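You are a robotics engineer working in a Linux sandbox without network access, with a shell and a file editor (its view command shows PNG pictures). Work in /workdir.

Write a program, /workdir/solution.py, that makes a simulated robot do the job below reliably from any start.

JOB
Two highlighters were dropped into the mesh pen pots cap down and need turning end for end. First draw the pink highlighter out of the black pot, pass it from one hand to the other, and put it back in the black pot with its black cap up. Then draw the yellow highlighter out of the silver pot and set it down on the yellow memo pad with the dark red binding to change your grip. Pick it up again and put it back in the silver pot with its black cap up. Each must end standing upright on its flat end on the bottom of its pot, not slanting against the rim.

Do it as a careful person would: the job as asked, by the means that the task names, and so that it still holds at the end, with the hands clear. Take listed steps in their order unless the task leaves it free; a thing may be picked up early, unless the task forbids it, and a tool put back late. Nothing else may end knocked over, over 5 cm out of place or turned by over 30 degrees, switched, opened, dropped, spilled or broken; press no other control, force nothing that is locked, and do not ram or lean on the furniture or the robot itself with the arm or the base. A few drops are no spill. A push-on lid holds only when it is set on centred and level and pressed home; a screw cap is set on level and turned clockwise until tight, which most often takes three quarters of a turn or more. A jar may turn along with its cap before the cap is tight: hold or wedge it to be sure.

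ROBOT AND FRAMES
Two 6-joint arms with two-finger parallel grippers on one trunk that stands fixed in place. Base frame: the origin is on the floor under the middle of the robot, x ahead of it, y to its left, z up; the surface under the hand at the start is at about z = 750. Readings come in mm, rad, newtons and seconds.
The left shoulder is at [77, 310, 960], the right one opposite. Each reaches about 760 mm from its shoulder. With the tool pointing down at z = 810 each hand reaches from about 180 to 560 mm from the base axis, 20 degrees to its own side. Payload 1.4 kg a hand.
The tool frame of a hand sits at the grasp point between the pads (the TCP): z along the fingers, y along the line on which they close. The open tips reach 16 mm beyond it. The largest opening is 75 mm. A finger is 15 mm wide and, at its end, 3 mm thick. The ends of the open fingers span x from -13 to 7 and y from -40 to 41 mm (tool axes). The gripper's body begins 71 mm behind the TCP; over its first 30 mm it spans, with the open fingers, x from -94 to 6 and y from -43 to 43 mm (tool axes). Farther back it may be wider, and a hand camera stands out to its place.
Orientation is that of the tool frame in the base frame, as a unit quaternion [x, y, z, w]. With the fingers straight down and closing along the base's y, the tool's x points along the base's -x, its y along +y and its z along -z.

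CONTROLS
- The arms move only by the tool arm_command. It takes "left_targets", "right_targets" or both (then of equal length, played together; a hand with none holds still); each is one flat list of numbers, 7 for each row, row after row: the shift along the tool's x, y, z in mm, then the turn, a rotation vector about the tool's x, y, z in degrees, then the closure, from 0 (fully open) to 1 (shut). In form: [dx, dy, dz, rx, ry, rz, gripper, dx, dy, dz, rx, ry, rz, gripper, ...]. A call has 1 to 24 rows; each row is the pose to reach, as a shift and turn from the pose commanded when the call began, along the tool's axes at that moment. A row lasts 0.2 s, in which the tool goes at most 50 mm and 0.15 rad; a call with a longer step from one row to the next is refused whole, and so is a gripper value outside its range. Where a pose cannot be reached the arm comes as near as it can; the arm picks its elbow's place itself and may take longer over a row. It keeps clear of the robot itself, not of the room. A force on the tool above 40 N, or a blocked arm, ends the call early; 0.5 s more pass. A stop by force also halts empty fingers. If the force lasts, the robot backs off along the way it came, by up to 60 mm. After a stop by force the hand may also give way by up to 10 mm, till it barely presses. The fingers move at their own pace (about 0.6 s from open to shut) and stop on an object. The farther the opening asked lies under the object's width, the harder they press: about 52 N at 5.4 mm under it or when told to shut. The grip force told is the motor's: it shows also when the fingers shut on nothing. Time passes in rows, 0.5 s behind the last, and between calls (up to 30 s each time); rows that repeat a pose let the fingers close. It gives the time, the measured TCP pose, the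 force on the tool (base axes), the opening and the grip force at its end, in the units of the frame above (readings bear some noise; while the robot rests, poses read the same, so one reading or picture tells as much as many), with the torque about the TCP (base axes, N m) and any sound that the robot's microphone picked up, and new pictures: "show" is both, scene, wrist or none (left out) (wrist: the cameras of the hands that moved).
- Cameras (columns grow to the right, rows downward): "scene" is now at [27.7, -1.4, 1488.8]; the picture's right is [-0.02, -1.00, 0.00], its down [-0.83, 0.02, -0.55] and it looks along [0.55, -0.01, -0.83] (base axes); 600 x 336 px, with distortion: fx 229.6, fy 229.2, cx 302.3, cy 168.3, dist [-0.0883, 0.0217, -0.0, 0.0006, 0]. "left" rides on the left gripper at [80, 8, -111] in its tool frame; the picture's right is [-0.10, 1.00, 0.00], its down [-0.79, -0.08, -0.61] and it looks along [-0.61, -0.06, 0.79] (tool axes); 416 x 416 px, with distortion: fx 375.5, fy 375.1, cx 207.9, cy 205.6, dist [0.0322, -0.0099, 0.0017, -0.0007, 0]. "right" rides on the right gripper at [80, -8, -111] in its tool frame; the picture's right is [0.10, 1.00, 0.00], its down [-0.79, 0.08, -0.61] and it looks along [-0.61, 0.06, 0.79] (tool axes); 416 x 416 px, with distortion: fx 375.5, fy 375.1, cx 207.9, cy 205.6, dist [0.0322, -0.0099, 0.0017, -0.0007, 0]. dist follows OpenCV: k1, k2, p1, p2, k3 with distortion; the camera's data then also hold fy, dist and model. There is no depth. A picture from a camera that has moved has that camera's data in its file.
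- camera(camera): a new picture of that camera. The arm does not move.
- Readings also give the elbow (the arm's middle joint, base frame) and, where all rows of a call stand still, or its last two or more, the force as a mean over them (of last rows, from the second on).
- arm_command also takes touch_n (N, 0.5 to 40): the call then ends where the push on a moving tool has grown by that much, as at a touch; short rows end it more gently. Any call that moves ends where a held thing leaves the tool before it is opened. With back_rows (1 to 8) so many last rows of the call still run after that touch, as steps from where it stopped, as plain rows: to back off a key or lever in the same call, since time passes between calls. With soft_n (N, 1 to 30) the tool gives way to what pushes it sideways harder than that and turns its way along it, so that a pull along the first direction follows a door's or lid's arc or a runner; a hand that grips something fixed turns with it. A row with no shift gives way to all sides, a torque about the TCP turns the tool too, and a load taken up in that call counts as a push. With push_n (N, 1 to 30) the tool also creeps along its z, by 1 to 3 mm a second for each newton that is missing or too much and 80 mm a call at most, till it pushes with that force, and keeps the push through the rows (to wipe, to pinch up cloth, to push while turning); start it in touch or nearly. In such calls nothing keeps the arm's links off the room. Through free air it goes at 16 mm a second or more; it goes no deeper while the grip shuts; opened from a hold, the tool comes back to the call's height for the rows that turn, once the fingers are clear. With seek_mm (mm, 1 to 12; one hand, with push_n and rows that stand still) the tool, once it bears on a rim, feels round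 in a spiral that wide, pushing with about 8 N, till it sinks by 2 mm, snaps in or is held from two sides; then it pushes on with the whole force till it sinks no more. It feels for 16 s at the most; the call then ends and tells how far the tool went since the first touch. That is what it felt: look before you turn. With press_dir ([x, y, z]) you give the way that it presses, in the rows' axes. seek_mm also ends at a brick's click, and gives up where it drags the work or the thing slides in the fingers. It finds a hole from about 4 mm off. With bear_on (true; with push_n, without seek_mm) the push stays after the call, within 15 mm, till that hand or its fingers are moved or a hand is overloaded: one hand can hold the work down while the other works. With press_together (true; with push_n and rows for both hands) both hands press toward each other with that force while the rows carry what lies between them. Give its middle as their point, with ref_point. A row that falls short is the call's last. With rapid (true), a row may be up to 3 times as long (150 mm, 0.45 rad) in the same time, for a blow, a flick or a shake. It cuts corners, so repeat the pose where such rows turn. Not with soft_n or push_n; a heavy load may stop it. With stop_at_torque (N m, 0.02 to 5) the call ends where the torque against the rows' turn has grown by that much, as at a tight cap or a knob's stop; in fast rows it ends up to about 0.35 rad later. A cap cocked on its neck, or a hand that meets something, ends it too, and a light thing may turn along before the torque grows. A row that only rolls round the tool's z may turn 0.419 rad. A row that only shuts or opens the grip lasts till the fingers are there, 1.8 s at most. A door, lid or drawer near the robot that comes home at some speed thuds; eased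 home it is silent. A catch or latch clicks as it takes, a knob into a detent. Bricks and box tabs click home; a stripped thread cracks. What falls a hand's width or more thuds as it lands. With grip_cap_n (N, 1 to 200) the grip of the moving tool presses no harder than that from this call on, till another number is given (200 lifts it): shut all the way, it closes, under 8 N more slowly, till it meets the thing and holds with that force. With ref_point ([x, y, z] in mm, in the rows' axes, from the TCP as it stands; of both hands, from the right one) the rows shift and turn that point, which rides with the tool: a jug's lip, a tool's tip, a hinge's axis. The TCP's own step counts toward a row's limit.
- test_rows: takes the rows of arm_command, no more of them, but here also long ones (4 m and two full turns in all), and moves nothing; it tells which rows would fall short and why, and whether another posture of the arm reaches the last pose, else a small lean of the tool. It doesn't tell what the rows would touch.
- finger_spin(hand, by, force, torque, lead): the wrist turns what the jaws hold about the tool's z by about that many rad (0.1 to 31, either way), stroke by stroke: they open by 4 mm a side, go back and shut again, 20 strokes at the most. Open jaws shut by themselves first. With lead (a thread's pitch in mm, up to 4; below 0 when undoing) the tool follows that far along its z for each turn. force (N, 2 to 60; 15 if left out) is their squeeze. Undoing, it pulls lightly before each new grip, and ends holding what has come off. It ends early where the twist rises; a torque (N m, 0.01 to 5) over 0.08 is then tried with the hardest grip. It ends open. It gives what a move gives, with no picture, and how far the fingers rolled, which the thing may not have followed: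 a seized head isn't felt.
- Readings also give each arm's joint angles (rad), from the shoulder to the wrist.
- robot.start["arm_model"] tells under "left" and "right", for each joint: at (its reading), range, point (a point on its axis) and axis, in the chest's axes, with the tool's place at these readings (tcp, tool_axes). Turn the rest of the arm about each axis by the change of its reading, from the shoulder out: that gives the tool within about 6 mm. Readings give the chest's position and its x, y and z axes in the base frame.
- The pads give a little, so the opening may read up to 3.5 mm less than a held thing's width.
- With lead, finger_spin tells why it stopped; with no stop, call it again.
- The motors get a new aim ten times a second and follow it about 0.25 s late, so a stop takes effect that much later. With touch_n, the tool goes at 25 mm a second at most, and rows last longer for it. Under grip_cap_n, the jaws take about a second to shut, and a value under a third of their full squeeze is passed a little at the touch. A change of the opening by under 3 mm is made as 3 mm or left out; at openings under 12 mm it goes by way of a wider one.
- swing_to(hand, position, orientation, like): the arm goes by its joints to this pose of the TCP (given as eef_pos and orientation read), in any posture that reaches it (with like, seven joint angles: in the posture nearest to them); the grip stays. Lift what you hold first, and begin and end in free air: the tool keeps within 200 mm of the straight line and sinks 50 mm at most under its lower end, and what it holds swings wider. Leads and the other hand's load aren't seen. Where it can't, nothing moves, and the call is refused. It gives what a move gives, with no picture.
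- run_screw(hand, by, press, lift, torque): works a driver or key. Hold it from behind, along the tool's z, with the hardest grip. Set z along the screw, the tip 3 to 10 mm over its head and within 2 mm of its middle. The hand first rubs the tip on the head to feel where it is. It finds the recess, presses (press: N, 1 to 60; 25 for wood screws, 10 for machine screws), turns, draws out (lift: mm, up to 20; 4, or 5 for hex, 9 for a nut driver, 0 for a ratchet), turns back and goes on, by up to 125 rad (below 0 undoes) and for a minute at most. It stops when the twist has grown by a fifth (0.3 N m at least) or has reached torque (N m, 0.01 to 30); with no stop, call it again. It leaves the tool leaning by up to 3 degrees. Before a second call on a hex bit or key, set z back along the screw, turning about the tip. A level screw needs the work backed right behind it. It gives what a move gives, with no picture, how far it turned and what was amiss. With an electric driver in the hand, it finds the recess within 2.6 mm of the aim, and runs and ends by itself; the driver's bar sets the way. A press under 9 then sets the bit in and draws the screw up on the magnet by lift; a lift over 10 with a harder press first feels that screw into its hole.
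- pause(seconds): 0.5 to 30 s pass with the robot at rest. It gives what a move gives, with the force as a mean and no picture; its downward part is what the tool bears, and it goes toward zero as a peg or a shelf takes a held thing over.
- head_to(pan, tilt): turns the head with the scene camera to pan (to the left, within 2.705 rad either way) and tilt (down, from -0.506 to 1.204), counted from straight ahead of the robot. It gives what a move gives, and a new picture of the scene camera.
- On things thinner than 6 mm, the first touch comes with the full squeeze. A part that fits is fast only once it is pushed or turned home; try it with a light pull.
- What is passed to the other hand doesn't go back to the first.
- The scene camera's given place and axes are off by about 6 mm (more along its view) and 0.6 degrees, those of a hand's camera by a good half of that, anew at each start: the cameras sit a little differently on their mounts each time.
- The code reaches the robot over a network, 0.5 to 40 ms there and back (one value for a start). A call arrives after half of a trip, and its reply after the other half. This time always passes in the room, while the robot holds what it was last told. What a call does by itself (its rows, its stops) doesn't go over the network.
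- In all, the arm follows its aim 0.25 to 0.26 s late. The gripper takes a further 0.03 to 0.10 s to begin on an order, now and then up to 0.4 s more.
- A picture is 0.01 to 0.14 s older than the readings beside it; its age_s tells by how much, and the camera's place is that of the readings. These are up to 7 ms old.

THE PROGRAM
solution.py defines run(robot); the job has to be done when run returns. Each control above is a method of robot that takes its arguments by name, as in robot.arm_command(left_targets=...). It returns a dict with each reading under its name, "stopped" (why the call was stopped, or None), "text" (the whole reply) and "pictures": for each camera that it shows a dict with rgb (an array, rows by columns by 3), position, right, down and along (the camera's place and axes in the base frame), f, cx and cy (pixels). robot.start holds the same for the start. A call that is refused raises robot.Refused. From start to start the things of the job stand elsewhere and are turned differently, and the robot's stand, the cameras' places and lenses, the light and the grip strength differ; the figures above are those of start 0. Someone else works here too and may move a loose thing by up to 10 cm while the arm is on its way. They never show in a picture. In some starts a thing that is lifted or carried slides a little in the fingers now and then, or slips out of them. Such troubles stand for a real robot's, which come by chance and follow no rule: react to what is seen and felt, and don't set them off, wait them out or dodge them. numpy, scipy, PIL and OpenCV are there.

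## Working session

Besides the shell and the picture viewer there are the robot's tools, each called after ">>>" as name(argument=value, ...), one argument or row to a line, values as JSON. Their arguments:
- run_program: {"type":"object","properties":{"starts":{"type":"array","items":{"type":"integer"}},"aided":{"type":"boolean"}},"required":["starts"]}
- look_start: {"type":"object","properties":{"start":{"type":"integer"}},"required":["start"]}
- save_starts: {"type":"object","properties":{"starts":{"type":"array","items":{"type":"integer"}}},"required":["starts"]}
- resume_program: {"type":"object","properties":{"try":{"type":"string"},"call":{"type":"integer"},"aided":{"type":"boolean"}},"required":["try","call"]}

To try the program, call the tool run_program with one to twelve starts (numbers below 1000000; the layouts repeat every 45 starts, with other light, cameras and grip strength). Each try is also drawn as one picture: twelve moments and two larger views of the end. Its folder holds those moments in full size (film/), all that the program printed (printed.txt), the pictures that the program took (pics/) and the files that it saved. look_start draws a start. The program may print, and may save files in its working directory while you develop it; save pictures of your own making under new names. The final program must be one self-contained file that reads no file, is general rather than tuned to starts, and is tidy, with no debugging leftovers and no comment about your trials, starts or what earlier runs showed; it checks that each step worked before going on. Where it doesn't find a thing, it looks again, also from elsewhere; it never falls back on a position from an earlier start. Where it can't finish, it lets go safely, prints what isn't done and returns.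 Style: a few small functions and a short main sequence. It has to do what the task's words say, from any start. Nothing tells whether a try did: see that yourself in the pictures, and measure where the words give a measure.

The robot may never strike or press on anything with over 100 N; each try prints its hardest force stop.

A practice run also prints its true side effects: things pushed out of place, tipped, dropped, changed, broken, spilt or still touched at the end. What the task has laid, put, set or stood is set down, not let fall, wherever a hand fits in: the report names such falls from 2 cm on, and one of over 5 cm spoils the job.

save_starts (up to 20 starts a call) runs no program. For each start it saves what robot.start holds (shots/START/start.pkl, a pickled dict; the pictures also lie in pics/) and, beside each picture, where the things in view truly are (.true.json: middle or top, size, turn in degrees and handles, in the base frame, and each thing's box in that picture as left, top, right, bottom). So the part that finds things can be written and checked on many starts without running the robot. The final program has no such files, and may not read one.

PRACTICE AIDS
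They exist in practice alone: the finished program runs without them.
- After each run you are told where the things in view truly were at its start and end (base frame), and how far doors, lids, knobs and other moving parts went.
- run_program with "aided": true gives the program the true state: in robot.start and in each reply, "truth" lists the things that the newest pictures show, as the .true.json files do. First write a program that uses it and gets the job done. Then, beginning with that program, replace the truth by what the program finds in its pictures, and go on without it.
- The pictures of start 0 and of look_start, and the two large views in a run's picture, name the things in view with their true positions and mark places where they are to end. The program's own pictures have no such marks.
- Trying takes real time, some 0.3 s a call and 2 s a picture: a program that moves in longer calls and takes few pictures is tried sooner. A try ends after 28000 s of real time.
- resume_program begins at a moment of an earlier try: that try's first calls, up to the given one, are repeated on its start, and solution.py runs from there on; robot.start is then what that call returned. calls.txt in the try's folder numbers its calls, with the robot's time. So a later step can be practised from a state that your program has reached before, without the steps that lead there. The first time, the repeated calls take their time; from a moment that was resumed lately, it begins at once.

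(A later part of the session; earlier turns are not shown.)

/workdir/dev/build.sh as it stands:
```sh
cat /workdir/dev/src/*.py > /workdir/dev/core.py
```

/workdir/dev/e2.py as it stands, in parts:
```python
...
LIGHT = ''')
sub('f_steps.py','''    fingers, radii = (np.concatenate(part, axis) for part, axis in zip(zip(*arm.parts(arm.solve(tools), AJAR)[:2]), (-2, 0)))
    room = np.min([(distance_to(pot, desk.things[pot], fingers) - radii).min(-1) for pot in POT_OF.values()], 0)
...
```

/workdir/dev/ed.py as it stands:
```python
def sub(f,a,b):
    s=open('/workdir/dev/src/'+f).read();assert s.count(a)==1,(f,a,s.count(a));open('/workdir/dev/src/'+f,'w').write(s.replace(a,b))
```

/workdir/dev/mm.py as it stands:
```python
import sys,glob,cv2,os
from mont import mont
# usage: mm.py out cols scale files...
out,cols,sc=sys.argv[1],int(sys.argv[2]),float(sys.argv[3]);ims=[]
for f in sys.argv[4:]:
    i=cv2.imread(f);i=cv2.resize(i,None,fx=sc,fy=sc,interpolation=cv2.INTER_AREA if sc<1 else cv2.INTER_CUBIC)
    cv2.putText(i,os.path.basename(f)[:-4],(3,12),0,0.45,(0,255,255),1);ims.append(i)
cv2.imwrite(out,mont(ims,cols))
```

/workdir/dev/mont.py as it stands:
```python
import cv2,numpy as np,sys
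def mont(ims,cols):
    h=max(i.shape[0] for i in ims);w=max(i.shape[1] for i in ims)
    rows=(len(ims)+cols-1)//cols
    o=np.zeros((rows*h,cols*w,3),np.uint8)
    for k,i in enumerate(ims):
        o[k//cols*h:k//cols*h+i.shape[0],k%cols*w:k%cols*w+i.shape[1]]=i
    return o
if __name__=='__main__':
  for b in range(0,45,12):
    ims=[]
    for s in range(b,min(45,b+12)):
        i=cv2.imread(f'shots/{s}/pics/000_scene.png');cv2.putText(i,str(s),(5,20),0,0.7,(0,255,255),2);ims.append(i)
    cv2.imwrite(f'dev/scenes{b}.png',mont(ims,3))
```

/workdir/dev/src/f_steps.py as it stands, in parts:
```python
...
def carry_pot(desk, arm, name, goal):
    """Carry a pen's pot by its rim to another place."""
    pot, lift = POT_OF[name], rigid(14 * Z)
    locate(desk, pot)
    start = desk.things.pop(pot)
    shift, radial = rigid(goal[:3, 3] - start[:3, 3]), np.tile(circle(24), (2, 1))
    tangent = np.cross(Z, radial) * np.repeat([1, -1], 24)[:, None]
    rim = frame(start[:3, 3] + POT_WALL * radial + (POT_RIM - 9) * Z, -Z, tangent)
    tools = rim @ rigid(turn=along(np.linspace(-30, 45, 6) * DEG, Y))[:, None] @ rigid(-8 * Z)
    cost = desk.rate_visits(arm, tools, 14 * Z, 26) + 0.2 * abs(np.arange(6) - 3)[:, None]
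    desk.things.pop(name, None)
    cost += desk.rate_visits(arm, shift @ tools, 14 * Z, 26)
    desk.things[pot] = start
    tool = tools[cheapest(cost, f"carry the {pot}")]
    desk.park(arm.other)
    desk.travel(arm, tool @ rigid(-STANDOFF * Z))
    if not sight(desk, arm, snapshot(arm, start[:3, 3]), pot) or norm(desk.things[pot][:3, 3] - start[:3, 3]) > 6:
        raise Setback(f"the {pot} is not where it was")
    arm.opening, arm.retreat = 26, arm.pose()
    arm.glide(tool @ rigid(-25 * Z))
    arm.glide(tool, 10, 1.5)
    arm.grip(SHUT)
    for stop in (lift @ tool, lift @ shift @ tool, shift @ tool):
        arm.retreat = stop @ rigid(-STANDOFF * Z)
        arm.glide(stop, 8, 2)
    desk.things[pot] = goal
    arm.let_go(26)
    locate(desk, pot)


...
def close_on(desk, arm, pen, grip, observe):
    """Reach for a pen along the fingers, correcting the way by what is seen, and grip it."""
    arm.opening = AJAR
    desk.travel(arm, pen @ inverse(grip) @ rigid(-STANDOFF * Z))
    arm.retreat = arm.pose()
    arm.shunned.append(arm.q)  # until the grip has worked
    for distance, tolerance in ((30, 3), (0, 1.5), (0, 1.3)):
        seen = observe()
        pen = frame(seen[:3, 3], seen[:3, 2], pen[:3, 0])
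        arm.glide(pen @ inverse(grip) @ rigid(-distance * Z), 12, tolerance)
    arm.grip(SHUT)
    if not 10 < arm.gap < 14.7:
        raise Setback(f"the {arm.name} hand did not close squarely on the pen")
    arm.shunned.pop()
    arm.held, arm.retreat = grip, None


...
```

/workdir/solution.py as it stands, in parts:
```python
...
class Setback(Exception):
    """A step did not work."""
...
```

View /workdir/dev/last_025.png

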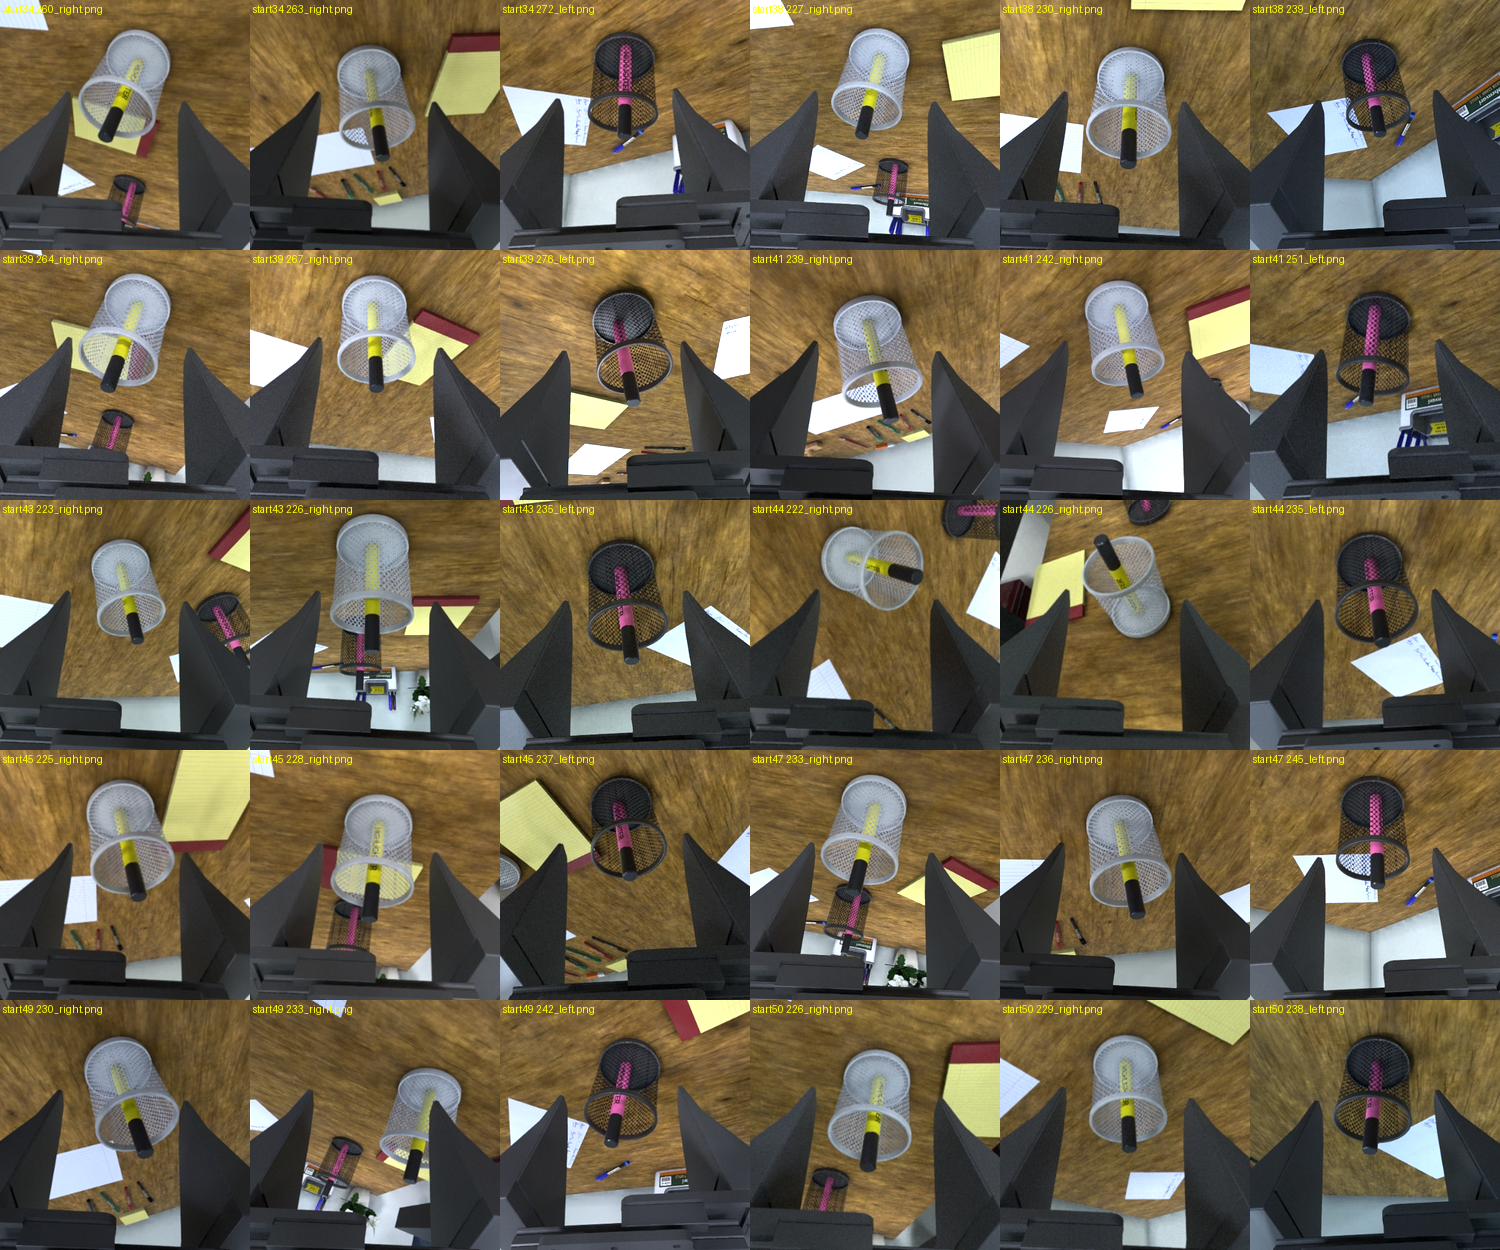

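>>> run_program(
  starts=[46,93,51,52,143,54,55,56,57,59],
)

```text
start 46: the program ran to its end; ended at 295 s after 216 calls; force stops 0; side effects: none; picture: runs/026_start46/film.png
truly, at the start (base frame, mm): highlighter middle [462.0, 130.0, 816.0], turned -132.0 degrees; pen pot top [455.0, 136.0, 754.0], turned -131.0 degrees; highlighter middle [400.0, -188.0, 815.0], turned -169.0 degrees; memo pad middle [300.0, -48.0, 754.0], turned -112.0 degrees; pen pot spare top [400.0, -180.0, 754.0], turned 0.0 degrees; artificial flower bunch middle [257.0, 461.0, 852.0], turned 4.0 degrees; marker cap middle [392.0, 465.0, 862.0], turned 83.0 degrees; marker cap middle [406.0, 465.0, 862.0], turned 90.0 degrees; marker cap middle [403.0, 507.0, 861.0], turned 180.0 degrees; flower pot middle [273.0, 478.0, 781.0], turned 4.0 degrees; black-capped marker middle [393.0, 446.0, 814.0], turned 83.0 degrees; pen pot middle [400.0, -180.0, 799.0], turned 0.0 degrees; blue-capped marker middle [406.0, 446.0, 814.0], turned 90.0 degrees; red-capped marker middle [404.0, 488.0, 814.0], turned 180.0 degrees; highlighter cap middle [400.0, -163.0, 773.0], turned -169.0 degrees; ballpoint cap middle [491.0, 409.0, 865.0], turned 90.0 degrees
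truly, at the end (base frame, mm): highlighter middle [454.0, 136.0, 815.0], turned 76.0 degrees; pen pot top [455.0, 136.0, 754.0], turned -131.0 degrees; highlighter middle [399.0, -181.0, 815.0], turned -5.0 degrees; memo pad middle [300.0, -48.0, 754.0], turned -112.0 degrees; pen pot spare top [400.0, -180.0, 754.0], turned 0.0 degrees; artificial flower bunch middle [257.0, 461.0, 852.0], turned 4.0 degrees; marker cap middle [392.0, 465.0, 862.0], turned 83.0 degrees; marker cap middle [406.0, 465.0, 862.0], turned 90.0 degrees; marker cap middle [403.0, 507.0, 861.0], turned 180.0 degrees; ballpoint cap middle [491.0, 409.0, 865.0], turned 90.0 degrees; ballpoint cap middle [491.0, 445.0, 862.0], turned 89.0 degrees; blue-capped marker middle [406.0, 446.0, 814.0], turned 90.0 degrees; ballpoint cap middle [511.0, 409.0, 865.0], turned 22.0 degrees; ballpoint cap middle [514.0, 445.0, 862.0], turned 8.0 degrees; red-capped marker middle [404.0, 488.0, 814.0], turned 180.0 degrees; highlighter cap middle [399.0, -181.0, 864.0], turned -5.0 degrees
Both highlighters stand cap up in their pots.

start 93: the program ran to its end; ended at 331 s after 242 calls; force stops 0; side effects: none; picture: runs/026_start93/film.png
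truly, at the start (base frame, mm): highlighter middle [611.0, 228.0, 816.0], turned -12.0 degrees; pen pot top [609.0, 219.0, 754.0], turned -12.0 degrees; highlighter middle [552.0, -6.0, 815.0], turned -74.0 degrees; memo pad middle [397.0, 25.0, 754.0], turned 139.0 degrees; highlighter cap middle [527.0, -9.0, 773.0], turned -74.0 degrees; pen pot middle [544.0, -7.0, 799.0], turned 95.0 degrees; pen pot middle [609.0, 219.0, 799.0], turned -12.0 degrees; highlighter cap middle [606.0, 204.0, 773.0], turned -12.0 degrees; artificial flower bunch middle [357.0, 561.0, 852.0], turned 4.0 degrees
truly, at the end (base frame, mm): highlighter middle [595.0, 207.0, 815.0], turned 4.0 degrees; highlighter middle [542.0, -6.0, 815.0], turned 48.0 degrees; memo pad middle [397.0, 25.0, 754.0], turned 139.0 degrees; pen pot spare top [543.0, -7.0, 754.0], turned 95.0 degrees; artificial flower bunch middle [357.0, 561.0, 852.0], turned 4.0 degrees; marker cap middle [492.0, 565.0, 862.0], turned 83.0 degrees; marker cap middle [506.0, 565.0, 862.0], turned 90.0 degrees; flower pot middle [373.0, 578.0, 781.0], turned 4.0 degrees; ballpoint cap middle [591.0, 509.0, 865.0], turned 90.0 degrees; red-capped marker middle [504.0, 588.0, 814.0], turned 180.0 degrees; ballpoint cap middle [611.0, 509.0, 865.0], turned 22.0 degrees; highlighter cap middle [595.0, 207.0, 864.0], turned 4.0 degrees; pen stand middle [550.0, 559.0, 791.0], turned 0.0 degrees; pen pot middle [608.0, 219.0, 799.0], turned -11.0 degrees
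Both highlighters stand cap up in their pots.

start 51: the program ran to its end; ended at 308 s after 221 calls; force stops 0; side effects: none; picture: runs/026_start51/film.png
truly, at the start (base frame, mm): highlighter middle [476.0, 209.0, 816.0], turned -83.0 degrees; pen pot top [467.0, 208.0, 754.0], turned -83.0 degrees; highlighter middle [399.0, -107.0, 815.0], turned 45.0 degrees; memo pad middle [289.0, 110.0, 754.0], turned 99.0 degrees; pen pot spare top [404.0, -114.0, 754.0], turned -146.0 degrees; pen pot middle [404.0, -114.0, 799.0], turned -146.0 degrees; highlighter cap middle [414.0, -128.0, 773.0], turned 45.0 degrees; pen pot middle [467.0, 208.0, 799.0], turned -83.0 degrees; highlighter cap middle [452.0, 205.0, 773.0], turned -83.0 degrees; artificial flower bunch middle [257.0, 511.0, 852.0], turned 4.0 degrees; ballpoint cap middle [491.0, 459.0, 865.0], turned 90.0 degrees; marker cap middle [392.0, 515.0, 862.0], turned 83.0 degrees; ballpoint cap middle [511.0, 459.0, 865.0], turned 22.0 degrees; marker cap middle [406.0, 515.0, 862.0], turned 90.0 degrees; black-capped marker middle [393.0, 496.0, 814.0], turned 83.0 degrees; blue-capped marker middle [406.0, 496.0, 814.0], turned 90.0 degrees
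truly, at the end (base frame, mm): highlighter middle [464.0, 207.0, 815.0], turned -137.0 degrees; pen pot top [467.0, 208.0, 754.0], turned -83.0 degrees; highlighter middle [403.0, -112.0, 815.0], turned -4.0 degrees; memo pad middle [289.0, 110.0, 754.0], turned 99.0 degrees; pen pot spare top [404.0, -114.0, 754.0], turned -146.0 degrees; artificial flower bunch middle [257.0, 511.0, 852.0], turned 4.0 degrees; marker cap middle [392.0, 515.0, 862.0], turned 83.0 degrees; marker cap middle [406.0, 515.0, 862.0], turned 90.0 degrees; ballpoint cap middle [491.0, 459.0, 865.0], turned 90.0 degrees; marker cap middle [403.0, 557.0, 861.0], turned 180.0 degrees; ballpoint cap middle [511.0, 459.0, 865.0], turned 22.0 degrees; black-capped marker middle [393.0, 496.0, 814.0], turned 83.0 degrees; blue-capped marker middle [406.0, 496.0, 814.0], turned 90.0 degrees; highlighter cap middle [464.0, 207.0, 864.0], turned -137.0 degrees; red-capped marker middle [404.0, 538.0, 814.0], turned 180.0 degrees; flower pot middle [273.0, 528.0, 781.0], turned 4.0 degrees
Setback: left arm: the pen slipped out
Both highlighters stand cap up in their pots.

start 52: the program ran to its end; ended at 347 s after 251 calls; force stops 0; side effects: none; picture: runs/026_start52/film.png
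truly, at the start (base frame, mm): highlighter middle [482.0, 161.0, 816.0], turned 167.0 degrees; pen pot top [484.0, 170.0, 754.0], turned 167.0 degrees; highlighter middle [400.0, -138.0, 815.0], turned -169.0 degrees; memo pad middle [338.0, 1.0, 754.0], turned 75.0 degrees; pen pot spare top [400.0, -130.0, 754.0], turned 0.0 degrees; artificial flower bunch middle [257.0, 511.0, 852.0], turned 4.0 degrees; marker cap middle [392.0, 515.0, 862.0], turned 83.0 degrees; marker cap middle [406.0, 515.0, 862.0], turned 90.0 degrees; marker cap middle [403.0, 557.0, 861.0], turned 180.0 degrees; flower pot middle [273.0, 528.0, 781.0], turned 4.0 degrees; black-capped marker middle [393.0, 496.0, 814.0], turned 83.0 degrees; blue-capped marker middle [406.0, 496.0, 814.0], turned 90.0 degrees; red-capped marker middle [404.0, 538.0, 814.0], turned 180.0 degrees; pen pot middle [400.0, -130.0, 799.0], turned 0.0 degrees; ballpoint cap middle [491.0, 459.0, 865.0], turned 90.0 degrees; ballpoint cap middle [491.0, 495.0, 862.0], turned 89.0 degrees
truly, at the end (base frame, mm): highlighter middle [482.0, 171.0, 815.0], turned -129.0 degrees; pen pot top [484.0, 168.0, 754.0], turned 167.0 degrees; highlighter middle [400.0, -130.0, 815.0], turned -6.0 degrees; memo pad middle [338.0, 1.0, 754.0], turned 75.0 degrees; pen pot spare top [400.0, -130.0, 754.0], turned 0.0 degrees; artificial flower bunch middle [257.0, 511.0, 852.0], turned 4.0 degrees; marker cap middle [392.0, 515.0, 862.0], turned 83.0 degrees; marker cap middle [406.0, 515.0, 862.0], turned 90.0 degrees; ballpoint cap middle [491.0, 459.0, 865.0], turned 90.0 degrees; marker cap middle [403.0, 557.0, 861.0], turned 180.0 degrees; blue-capped marker middle [406.0, 496.0, 814.0], turned 90.0 degrees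; red-capped marker middle [404.0, 538.0, 814.0], turned 180.0 degrees; flower pot middle [273.0, 528.0, 781.0], turned 4.0 degrees; highlighter cap middle [400.0, -130.0, 864.0], turned -6.0 degrees; highlighter cap middle [482.0, 171.0, 864.0], turned -129.0 degrees; pen stand middle [450.0, 509.0, 791.0], turned 0.0 degrees
Setback: left arm: the pen slipped out
Both highlighters stand cap up in their pots.

start 143: the program ran to its end; ended at 374 s after 294 calls; force stops 0; side effects: pen pot was pushed out of place; picture: runs/026_start143/film.png
truly, at the start (base frame, mm): highlighter middle [610.0, 258.0, 816.0], turned -163.0 degrees; pen pot top [607.0, 267.0, 754.0], turned -162.0 degrees; highlighter middle [554.0, 3.0, 815.0], turned -19.0 degrees; memo pad middle [457.0, 166.0, 754.0], turned -89.0 degrees; pen pot spare top [550.0, -4.0, 754.0], turned 151.0 degrees; pen pot middle [550.0, -4.0, 799.0], turned 151.0 degrees; artificial flower bunch middle [357.0, 561.0, 852.0], turned 4.0 degrees; highlighter cap middle [542.0, -19.0, 773.0], turned -19.0 degrees; pen pot middle [607.0, 267.0, 799.0], turned -162.0 degrees; highlighter cap middle [602.0, 282.0, 773.0], turned -163.0 degrees; marker cap middle [492.0, 565.0, 862.0], turned 83.0 degrees; marker cap middle [506.0, 565.0, 862.0], turned 90.0 degrees; flower pot middle [373.0, 578.0, 781.0], turned 4.0 degrees; blue-capped marker middle [506.0, 546.0, 814.0], turned 90.0 degrees; marker cap middle [503.0, 607.0, 861.0], turned 180.0 degrees; ballpoint cap middle [591.0, 545.0, 862.0], turned 89.0 degrees
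truly, at the end (base frame, mm): highlighter middle [382.0, -56.0, 758.0], turned 2.0 degrees; pen pot top [467.0, 63.0, 754.0], turned -165.0 degrees; highlighter middle [554.0, 3.0, 815.0], turned -19.0 degrees; memo pad middle [457.0, 166.0, 754.0], turned -89.0 degrees; pen pot spare top [550.0, -4.0, 754.0], turned 151.0 degrees; artificial flower bunch middle [357.0, 561.0, 852.0], turned 4.0 degrees; marker cap middle [492.0, 565.0, 862.0], turned 83.0 degrees; marker cap middle [506.0, 565.0, 862.0], turned 90.0 degrees; flower pot middle [373.0, 578.0, 781.0], turned 4.0 degrees; ballpoint cap middle [591.0, 509.0, 865.0], turned 90.0 degrees; ballpoint cap middle [611.0, 509.0, 865.0], turned 22.0 degrees; ballpoint cap middle [614.0, 545.0, 862.0], turned 8.0 degrees; pen stand middle [550.0, 559.0, 791.0], turned 0.0 degrees; pen pot middle [467.0, 63.0, 799.0], turned -165.0 degrees
Setback: the black pot is not where it was
Setback: the black pot is not where it was
Setback: the black pot is not where it was
Setback: the black pot is not where it was
Setback: the black pot is not where it was
Setback: the black pot is not where it was
Setback: the black pot is not where it was
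Setback: the black pot is not where it was
Setback: the black pot is not where it was
Setback: the black pot is not where it was
Setback: the black pot is not where it was
Setback: the black pot is not where it was
Setback: the black pot is not where it was
Setback: the black pot is not where it was
Setback: the black pot is not where it was
Setback: the black pot is not where it was
Setback: the black pot is not where it was
Setback: the black pot is not where it was
Setback: the black pot is not where it was
Setback: the black pot is not where it was
Setback: the black pot is not where it was
Setback: the black pot is not where it was
Setback: the black pot is not where it was
Setback: the black pot is not where it was
Setback: the black pot is not where it was
Setback: the black pot is not where it was
Setback: the black pot is not where it was
Setback: the black pot is not where it was
Stopped, as there were too many setbacks. Not turned over: the pink and the yellow highlighter.

start 54: the program ran to its end; ended at 296 s after 222 calls; force stops 0; side effects: none; picture: runs/026_start54/film.png
truly, at the start (base frame, mm): highlighter middle [607.0, 242.0, 816.0], turned -152.0 degrees; pen pot top [603.0, 250.0, 754.0], turned -152.0 degrees; highlighter middle [570.0, -61.0, 815.0], turned -66.0 degrees; memo pad middle [471.0, 83.0, 754.0], turned -66.0 degrees; pen pot spare top [562.0, -63.0, 754.0], turned 103.0 degrees; pen pot middle [603.0, 250.0, 799.0], turned -152.0 degrees; highlighter cap middle [546.0, -67.0, 773.0], turned -66.0 degrees; pen pot middle [562.0, -63.0, 799.0], turned 103.0 degrees; artificial flower bunch middle [357.0, 561.0, 852.0], turned 4.0 degrees; highlighter cap middle [595.0, 264.0, 773.0], turned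 -152.0 degrees; marker cap middle [492.0, 565.0, 862.0], turned 83.0 degrees; marker cap middle [506.0, 565.0, 862.0], turned 90.0 degrees; ballpoint cap middle [591.0, 509.0, 865.0], turned 90.0 degrees; flower pot middle [373.0, 578.0, 781.0], turned 4.0 degrees; blue-capped marker middle [506.0, 546.0, 814.0], turned 90.0 degrees; ballpoint cap middle [611.0, 509.0, 865.0], turned 22.0 degrees
truly, at the end (base frame, mm): highlighter middle [592.0, 241.0, 815.0], turned -139.0 degrees; pen pot top [603.0, 250.0, 754.0], turned -152.0 degrees; highlighter middle [560.0, -63.0, 815.0], turned 54.0 degrees; memo pad middle [471.0, 83.0, 754.0], turned -66.0 degrees; pen pot spare top [562.0, -63.0, 754.0], turned 103.0 degrees; artificial flower bunch middle [357.0, 561.0, 852.0], turned 4.0 degrees; marker cap middle [492.0, 565.0, 862.0], turned 83.0 degrees; marker cap middle [506.0, 565.0, 862.0], turned 90.0 degrees; flower pot middle [373.0, 578.0, 781.0], turned 4.0 degrees; ballpoint cap middle [591.0, 509.0, 865.0], turned 90.0 degrees; highlighter cap middle [592.0, 241.0, 864.0], turned -139.0 degrees; ballpoint cap middle [611.0, 509.0, 865.0], turned 22.0 degrees; red-capped marker middle [504.0, 588.0, 814.0], turned 180.0 degrees; pen stand middle [550.0, 559.0, 791.0], turned 0.0 degrees; pen pot middle [603.0, 250.0, 799.0], turned -152.0 degrees; highlighter cap middle [560.0, -63.0, 864.0], turned 54.0 degrees
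Both highlighters stand cap up in their pots.

start 55: the program ran to its end; ended at 279 s after 207 calls; force stops 0; side effects: none; picture: runs/026_start55/film.png
truly, at the start (base frame, mm): highlighter middle [482.0, 191.0, 816.0], turned -111.0 degrees; pen pot top [473.0, 194.0, 754.0], turned -110.0 degrees; highlighter middle [450.0, -138.0, 815.0], turned -169.0 degrees; memo pad middle [508.0, 18.0, 754.0], turned -4.0 degrees; pen pot spare top [450.0, -130.0, 754.0], turned 0.0 degrees; artificial flower bunch middle [307.0, 511.0, 852.0], turned 4.0 degrees; marker cap middle [442.0, 515.0, 862.0], turned 83.0 degrees; flower pot middle [323.0, 528.0, 781.0], turned 4.0 degrees; marker cap middle [456.0, 515.0, 862.0], turned 90.0 degrees; pen pot middle [450.0, -130.0, 799.0], turned 0.0 degrees; black-capped marker middle [443.0, 496.0, 814.0], turned 83.0 degrees; highlighter cap middle [450.0, -113.0, 773.0], turned -169.0 degrees; blue-capped marker middle [456.0, 496.0, 814.0], turned 90.0 degrees; red-capped marker middle [454.0, 538.0, 814.0], turned 180.0 degrees; ballpoint cap middle [541.0, 459.0, 865.0], turned 90.0 degrees; ballpoint cap middle [541.0, 495.0, 862.0], turned 89.0 degrees
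truly, at the end (base frame, mm): highlighter middle [469.0, 195.0, 815.0], turned 91.0 degrees; highlighter middle [450.0, -131.0, 815.0], turned 5.0 degrees; memo pad middle [508.0, 18.0, 754.0], turned -4.0 degrees; pen pot spare top [450.0, -130.0, 754.0], turned 0.0 degrees; artificial flower bunch middle [307.0, 511.0, 852.0], turned 4.0 degrees; marker cap middle [442.0, 515.0, 862.0], turned 83.0 degrees; marker cap middle [456.0, 515.0, 862.0], turned 90.0 degrees; marker cap middle [453.0, 557.0, 861.0], turned 180.0 degrees; highlighter cap middle [469.0, 195.0, 864.0], turned 91.0 degrees; ballpoint cap middle [541.0, 459.0, 865.0], turned 90.0 degrees; blue-capped marker middle [456.0, 496.0, 814.0], turned 90.0 degrees; flower pot middle [323.0, 528.0, 781.0], turned 4.0 degrees; red-capped marker middle [454.0, 538.0, 814.0], turned 180.0 degrees; highlighter cap middle [450.0, -131.0, 864.0], turned 5.0 degrees; pen stand middle [500.0, 509.0, 791.0], turned 0.0 degrees; pen pot middle [473.0, 194.0, 799.0], turned -110.0 degrees
Both highlighters stand cap up in their pots.

start 56: the program ran to its end; ended at 323 s after 233 calls; force stops 0; side effects: none; picture: runs/026_start56/film.png
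truly, at the start (base frame, mm): highlighter middle [510.0, 238.0, 816.0], turned 171.0 degrees; highlighter middle [450.0, -138.0, 815.0], turned -169.0 degrees; memo pad middle [322.0, 98.0, 754.0], turned -120.0 degrees; pen pot spare top [450.0, -130.0, 754.0], turned 0.0 degrees; artificial flower bunch middle [307.0, 511.0, 852.0], turned 4.0 degrees; flower pot middle [323.0, 528.0, 781.0], turned 4.0 degrees; marker cap middle [442.0, 515.0, 862.0], turned 83.0 degrees; pen pot middle [450.0, -130.0, 799.0], turned 0.0 degrees; marker cap middle [456.0, 515.0, 862.0], turned 90.0 degrees; marker cap middle [453.0, 557.0, 861.0], turned 180.0 degrees; highlighter cap middle [450.0, -113.0, 773.0], turned -169.0 degrees; black-capped marker middle [443.0, 496.0, 814.0], turned 83.0 degrees; blue-capped marker middle [456.0, 496.0, 814.0], turned 90.0 degrees; red-capped marker middle [454.0, 538.0, 814.0], turned 180.0 degrees; ballpoint cap middle [541.0, 459.0, 865.0], turned 90.0 degrees; ballpoint cap middle [541.0, 495.0, 862.0], turned 89.0 degrees
truly, at the end (base frame, mm): highlighter middle [511.0, 246.0, 815.0], turned -122.0 degrees; pen pot top [511.0, 247.0, 754.0], turned 171.0 degrees; highlighter middle [452.0, -128.0, 815.0], turned 17.0 degrees; memo pad middle [322.0, 98.0, 754.0], turned -120.0 degrees; pen pot spare top [450.0, -130.0, 754.0], turned 0.0 degrees; artificial flower bunch middle [307.0, 511.0, 852.0], turned 4.0 degrees; marker cap middle [453.0, 557.0, 861.0], turned 180.0 degrees; ballpoint cap middle [541.0, 459.0, 865.0], turned 90.0 degrees; highlighter cap middle [511.0, 246.0, 864.0], turned -122.0 degrees; blue-capped marker middle [456.0, 496.0, 814.0], turned 90.0 degrees; flower pot middle [323.0, 528.0,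 781.0], turned 4.0 degrees; ballpoint cap middle [541.0, 495.0, 862.0], turned 89.0 degrees; ballpoint cap middle [561.0, 459.0, 865.0], turned 22.0 degrees; red-capped marker middle [454.0, 538.0, 814.0], turned 180.0 degrees; ballpoint cap middle [564.0, 495.0, 862.0], turned 8.0 degrees; highlighter cap middle [452.0, -128.0, 864.0], turned 17.0 degrees
Setback: left arm: the pen slipped out
Both highlighters stand cap up in their pots.

start 57: the program ran to its end; ended at 282 s after 208 calls; force stops 0; side effects: none; picture: runs/026_start57/film.png
truly, at the start (base frame, mm): highlighter middle [550.0, 257.0, 816.0], turned -56.0 degrees; highlighter middle [500.0, -88.0, 815.0], turned -169.0 degrees; memo pad middle [382.0, 143.0, 754.0], turned -177.0 degrees; artificial flower bunch middle [357.0, 561.0, 852.0], turned 4.0 degrees; flower pot middle [373.0, 578.0, 781.0], turned 4.0 degrees; marker cap middle [492.0, 565.0, 862.0], turned 83.0 degrees; pen pot middle [500.0, -80.0, 799.0], turned 0.0 degrees; marker cap middle [506.0, 565.0, 862.0], turned 90.0 degrees; marker cap middle [503.0, 607.0, 861.0], turned 180.0 degrees; highlighter cap middle [500.0, -63.0, 773.0], turned -169.0 degrees; black-capped marker middle [493.0, 546.0, 814.0], turned 83.0 degrees; blue-capped marker middle [506.0, 546.0, 814.0], turned 90.0 degrees; red-capped marker middle [504.0, 588.0, 814.0], turned 180.0 degrees; ballpoint cap middle [591.0, 509.0, 865.0], turned 90.0 degrees; ballpoint cap middle [591.0, 545.0, 862.0], turned 89.0 degrees; pen stand middle [550.0, 559.0, 791.0], turned 0.0 degrees
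truly, at the end (base frame, mm): highlighter middle [538.0, 240.0, 815.0], turned -158.0 degrees; pen pot top [543.0, 252.0, 754.0], turned -56.0 degrees; highlighter middle [500.0, -81.0, 815.0], turned 15.0 degrees; memo pad middle [382.0, 143.0, 754.0], turned -177.0 degrees; artificial flower bunch middle [357.0, 561.0, 852.0], turned 4.0 degrees; highlighter cap middle [538.0, 240.0, 864.0], turned -158.0 degrees; flower pot middle [373.0, 578.0, 781.0], turned 4.0 degrees; pen pot middle [543.0, 252.0, 799.0], turned -56.0 degrees; red-capped marker middle [504.0, 588.0, 814.0], turned 180.0 degrees; pen stand middle [550.0, 559.0, 791.0], turned 0.0 degrees; highlighter cap middle [500.0, -81.0, 864.0], turned 15.0 degrees; pen pot middle [500.0, -80.0, 799.0], turned 0.0 degrees
Both highlighters stand cap up in their pots.

start 59: the program ran to its end; ended at 285 s after 206 calls; force stops 0; side effects: none; picture: runs/026_start59/film.png
truly, at the start (base frame, mm): highlighter middle [447.0, 46.0, 816.0], turned 60.0 degrees; highlighter middle [405.0, -137.0, 815.0], turned 138.0 degrees; memo pad middle [263.0, 41.0, 754.0], turned 83.0 degrees; pen pot spare top [412.0, -132.0, 754.0], turned -53.0 degrees; artificial flower bunch middle [257.0, 461.0, 852.0], turned 4.0 degrees; marker cap middle [392.0, 465.0, 862.0], turned 83.0 degrees; marker cap middle [406.0, 465.0, 862.0], turned 90.0 degrees; marker cap middle [403.0, 507.0, 861.0], turned 180.0 degrees; flower pot middle [273.0, 478.0, 781.0], turned 4.0 degrees; black-capped marker middle [393.0, 446.0, 814.0], turned 83.0 degrees; blue-capped marker middle [406.0, 446.0, 814.0], turned 90.0 degrees; red-capped marker middle [404.0, 488.0, 814.0], turned 180.0 degrees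; pen pot middle [412.0, -132.0, 799.0], turned -53.0 degrees; ballpoint cap middle [491.0, 445.0, 862.0], turned 89.0 degrees; ballpoint cap middle [491.0, 409.0, 865.0], turned 90.0 degrees; highlighter cap middle [425.0, -122.0, 773.0], turned 138.0 degrees
truly, at the end (base frame, mm): highlighter middle [451.0, 45.0, 815.0], turned 112.0 degrees; pen pot top [453.0, 43.0, 754.0], turned 61.0 degrees; highlighter middle [408.0, -132.0, 815.0], turned -135.0 degrees; memo pad middle [263.0, 41.0, 754.0], turned 83.0 degrees; pen pot spare top [412.0, -132.0, 754.0], turned -53.0 degrees; artificial flower bunch middle [257.0, 461.0, 852.0], turned 4.0 degrees; marker cap middle [392.0, 465.0, 862.0], turned 83.0 degrees; marker cap middle [406.0, 465.0, 862.0], turned 90.0 degrees; marker cap middle [403.0, 507.0, 861.0], turned 180.0 degrees; ballpoint cap middle [491.0, 409.0, 865.0], turned 90.0 degrees; black-capped marker middle [393.0, 446.0, 814.0], turned 83.0 degrees; ballpoint cap middle [491.0, 445.0, 862.0], turned 89.0 degrees; blue-capped marker middle [406.0, 446.0, 814.0], turned 90.0 degrees; ballpoint cap middle [511.0, 409.0, 865.0], turned 22.0 degrees; red-capped marker middle [404.0, 488.0, 814.0], turned 180.0 degrees; ballpoint cap middle [514.0, 445.0, 862.0], turned 8.0 degrees
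Both highlighters stand cap up in their pots.
```

View /workdir/runs/026_start143/film.png

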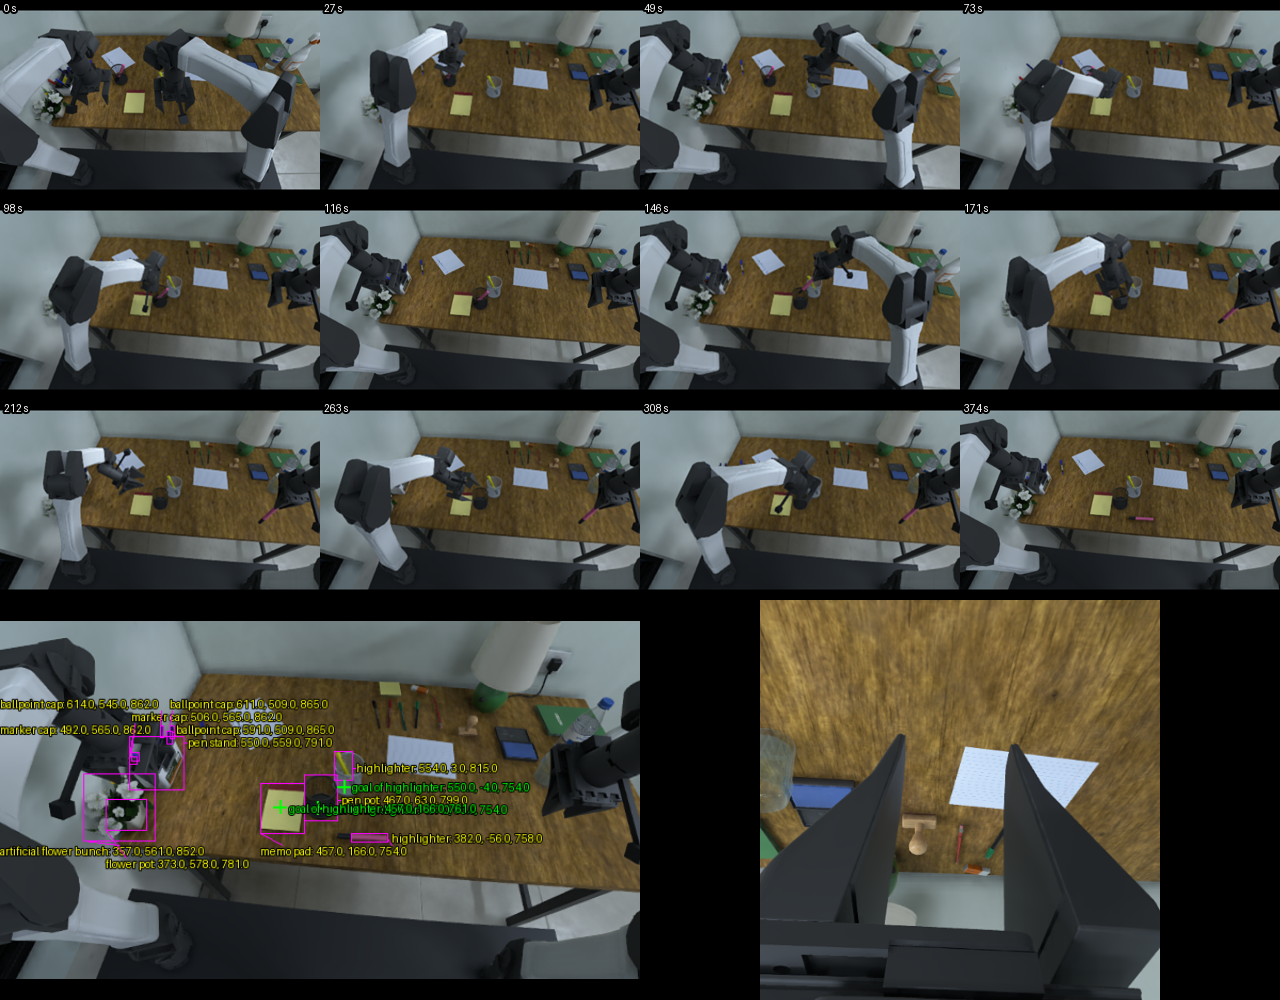

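```bash
cd /workdir; ls runs/026_start143/pics | grep png | tr '\n' ' '; cat dev/wrap.py; sed -n 1,400p runs/026_start143/calls.txt | cut -c1-110 | sed -n 100,150p
```

```text
000_left.png 000_right.png 000_scene.png 005_scene.png 008_left.png 012_left.png 015_left.png 020_left.png 024_left.png 027_left.png 033_right.png 037_right.png 040_right.png 044_right.png 048_right.png 051_right.png 057_left.png 061_left.png 065_left.png 068_left.png 096_left.png 099_scene.png 102_left.png 106_left.png 112_right.png 115_right.png 119_right.png 131_left.png 135_left.png 138_left.png 141_scene.png 144_left.png 147_left.png 151_left.png 154_left.png 157_left.png 161_left.png 164_left.png 167_left.png 170_left.png 174_left.png 177_left.png 181_left.png 184_left.png 188_left.png 191_left.png 195_left.png 198_left.png 201_left.png 204_left.png 208_left.png 211_left.png 214_left.png 217_left.png 221_left.png 224_left.png 227_left.png 231_left.png 234_left.png 237_left.png 240_left.png 244_left.png 247_left.png 250_left.png 253_left.png 256_left.png 259_left.png 263_left.png 266_left.png 269_left.png 272_left.png 276_left.png 279_left.png 282_left.png 285_left.png 288_left.png 292_left.png 295_left.png 298_left.png 301_left.png 304_left.png 308_left.png 311_left.png 314_left.png 317_left.png "development wrapper: logs replies, prints a trace and saves overlays"
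import sys,os,pickle,time,traceback
import core
from core import *
from mont import mont
np.set_printoptions(precision=1,suppress=True,linewidth=200)
LOG=[];SHOTS=[];STATE={'t':0,'n':0};TR=None
def note(*a):
    TR.write(f"[{STATE['n']} {STATE['t']:.0f}s] "+' '.join(str(x) for x in a)+'\n');TR.flush()
class Proxy:
    def __init__(s,r): s.r=r;s.start=r.start;s.Refused=r.Refused
    def __getattr__(s,n):
        def f(**k):
            r=getattr(s.r,n)(**k);STATE['t']=r.get('t',STATE['t']);STATE['n']+=1
            LOG.append((n,k,{a:b for a,b in r.items() if a not in('pictures','arm_model')}))
            if r.get('stopped'): note('STOPPED',r['stopped'])
            return r
        return f
def pen(T): return f'mid{pen_point(T)} ax{T[:3,2]*100} tilt {np.degrees(np.arccos(T[2,2].clip(-1,1))):.1f}'
def overlay(v,name,pose,label):
    S=2 if v.image.shape[1]<500 else 1.38
    im=(v.image*1.25).clip(0,255).astype(np.uint8)[...,::-1].copy();im[v.hidden>0]=im[v.hidden>0]//2+np.uint8([50,0,0])
    im=cv2.resize(im,None,fx=S,fy=S,interpolation=cv2.INTER_CUBIC)
    if pose is not None:
        P,px,n,w=trace(v,name,pose,2)
        for a,ww in zip(v.project(apply(pose,P)),w): cv2.circle(im,tuple(((a+.5)*S).clip(-9,3000).astype(int)),2,(0,255,0) if ww>.5 else(0,0,255),-1)
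    k=len(SHOTS);cv2.putText(im,f'{k} c{STATE["n"]} {label}',(5,28),0,.95,(255,255,0),2);SHOTS.append(1);cv2.imwrite(f'ov/{k:03d}.jpg',im)
CASES=[]
def hook(obj,name,after=None,before=None):
    f=getattr(obj,name)
    def g(*a,**k):
        if before: before(*a,**k)
        r=f(*a,**k)
        if after: after(r,*a,**k)
        return r
    setattr(obj,name,g)
def pack(v): return (v.lens,v.pose.copy(),v.image[0,0]*0+v.image.sum((0,1))/np.maximum(v.lens['rgb'].sum((0,1)),1),np.packbits(v.hidden))
def a_fit(r,views,name,pose,*a):
    if sys._getframe(2).f_code.co_name=='inspect_pen' and a[1][0]==4: return
    note(' fit',len(SHOTS),name,f'share {r[1]:.2f} moved',between(pose,r[0])*[1,1,1,57.3,57.3,57.3],pen(r[0]) if name in POT_OF else r[0][:3,3])
    CASES.append(dict(k=len(SHOTS),name=name,views=[pack(v) for v in views],pose=pose,args=a,out=r))
    for v in views: overlay(v,name,r[0],f'{name} {r[1]:.2f}')
def a_match(r,views,name,poses,least):
    sc=scores(views,name,poses).max() if len(poses) else 0
    if r is None or sc<.45: note(' match',name,f'{sc:.2f}','' if r is not None else 'NONE')
    if r is None:
        CASES.append(dict(k=len(SHOTS),name=name,views=[pack(v) for v in views],pose=None))
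        overlay(views[0],name,None,f'NO {name} {sc:.2f}')
def a_cheap(r,cost,what):
    if what!='take the pen' and (what!='get a view' or np.asarray(cost)[r]>9) and np.ndim(cost)+(len(cost)!=6)>1: note(' plan',what,f'{np.asarray(cost)[r]:.1f}',[int(x) for x in r])
def a_glide(r,arm,tool,pace=20,tolerance=3):
    note(' glide',arm.name,'miss',between(arm.pose(),tool)*[1,1,1,57.3,57.3,57.3],"tol",tolerance,'at',tool[:3,3])
def ang(h): 
    f=h[:3,2]*(-1 if by_cap(h) else 1);e=pen_point(h,PEN_LENGTH*by_cap(h))
    return f'alpha {np.degrees(np.arctan2(f[0],f[2])):.1f} skew {f[1]*57.3:.1f} end {e} {"cap" if by_cap(h) else "flat"}'
def install():
    hook(core,'fit',a_fit);hook(core,'best_match',a_match);hook(core,'cheapest',a_cheap);hook(Arm,'glide',a_glide)
    hook(Arm,'grip',lambda r,arm,o:note(' grip',arm.name,o,'gap',arm.gap))
    hook(core,'watch_held',lambda r,h,n,l:note(' held',h.name,ang(h.held)))
    hook(core,'close_on',before=lambda d,arm,p,g,o:note('CLOSE_ON',arm.name,ang(g),pen(p)))
    hook(core,'survey',lambda r,d:note('CAL',*[f'{a.name} {a.errors[:7]/DEG} {a.errors[7:10]} {a.errors[10:]/DEG}' for a in d.arms],{n:T[:3,3].round(1).tolist() for n,T in d.things.items()}))
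    for n in('pick','hand_over','lay','stand','put_aside','locate','carry_pot','recover'):
        hook(core,n,before=lambda *a,n=n:note(n.upper(),*[x if isinstance(x,str) else x.name for x in a if isinstance(x,(str,Arm))]))
    def say(*a): note('PRINT',*a);print(f"[{STATE['n']}]",*a)
    core.print=say
def run(robot,main=None):
    global TR
    os.makedirs('ov',exist_ok=True);TR=open('trace.txt','w');install();t=time.process_time()
    try: (main or core.run)(Proxy(robot))
    except Exception: note(traceback.format_exc());print(traceback.format_exc()[-600:])
    finally:
        note('cpu',time.process_time()-t);pickle.dump((LOG,CASES),open('log.pkl','wb'))
100 138.2 s arm_command
101 139.3 s arm_command
102 140.4 s arm_command
103 141.5 s arm_command
104 142.6 s arm_command
105 143.7 s arm_command
106 145.7 s arm_command
107 145.7 s test_rows
108 149.0 s arm_command
109 149.1 s test_rows
110 151.4 s arm_command
111 152.1 s arm_command
112 152.3 s test_rows
113 154.3 s arm_command
114 155.0 s arm_command
115 155.1 s test_rows
116 157.4 s arm_command
117 158.2 s arm_command
118 158.3 s test_rows
119 161.2 s arm_command
120 162.2 s head_to
121 162.5 s test_rows
122 165.2 s arm_command
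123 165.9 s arm_command
124 166.2 s test_rows
125 168.1 s arm_command
126 168.8 s arm_command
127 168.9 s test_rows
128 171.3 s arm_command
129 172.0 s arm_command
130 172.2 s test_rows
131 174.5 s arm_command
132 175.2 s arm_command
133 175.4 s test_rows
134 177.7 s arm_command
135 178.4 s arm_command
136 178.7 s test_rows
137 180.8 s arm_command
138 181.5 s arm_command
139 181.7 s test_rows
140 183.0 s arm_command
141 183.7 s arm_command
142 184.0 s test_rows
143 185.3 s arm_command
144 186.0 s arm_command
145 186.2 s test_rows
146 190.1 s arm_command
147 190.8 s arm_command
148 191.0 s test_rows
149 195.0 s arm_command
150 195.7 s arm_command
```

```bash
cd /workdir/dev; P=../runs/026_start143/pics; python mm.py /workdir/dev/z.png 4 0.9 $P/068_left.png $P/096_left.png $P/102_left.png $P/106_left.png $P/131_left.png $P/135_left.png $P/138_left.png $P/144_left.png $P/147_left.png $P/151_left.png $P/154_left.png $P/157_left.png
```

```text
(no output)
```

View /workdir/dev/z.png

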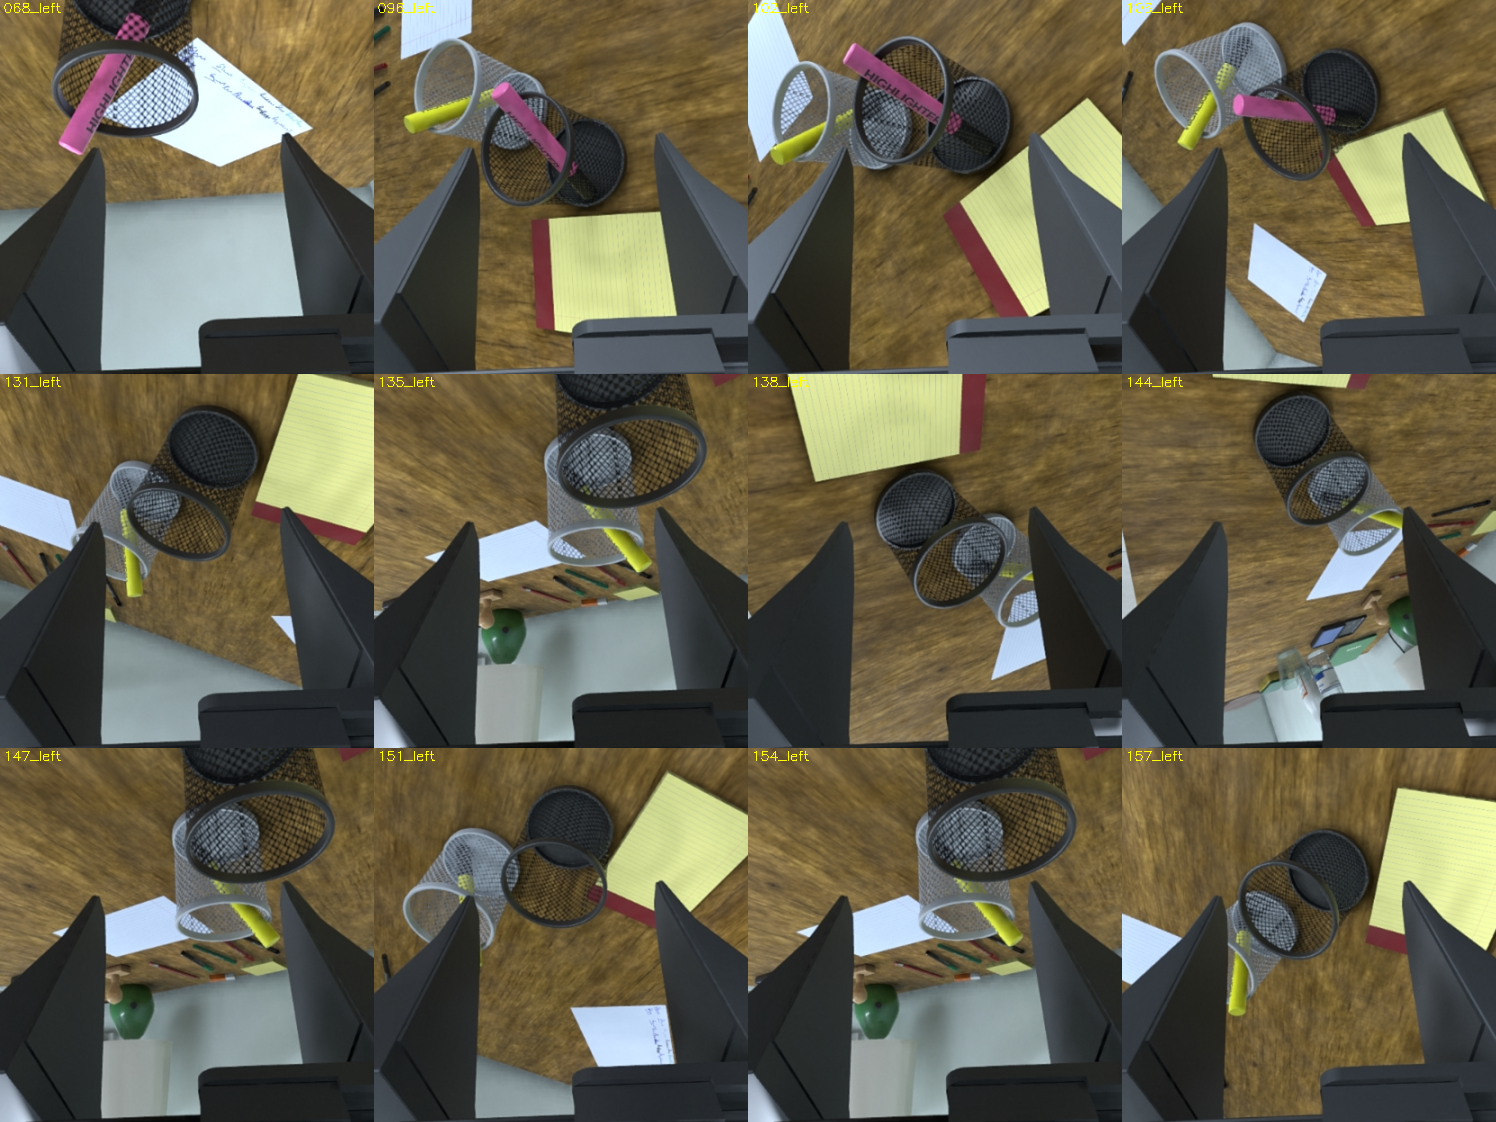

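```bash
cd /workdir/dev; python - <<'E'
from ed import sub
sub('f_steps.py', """ > 6:
        raise Setback(f"the {pot} is not where it was")
""", """ > 6:
        arm.shunned.append(arm.q)
        raise Setback(f"the {pot} is not seen where it was")
""")
E
sh build.sh; cp ../solution.py final_v1.py; cp solution_wrap.py ../solution.py; cat ../solution.py
```

```text
import sys
sys.path.insert(0, '/workdir/dev')
from wrap import run
```

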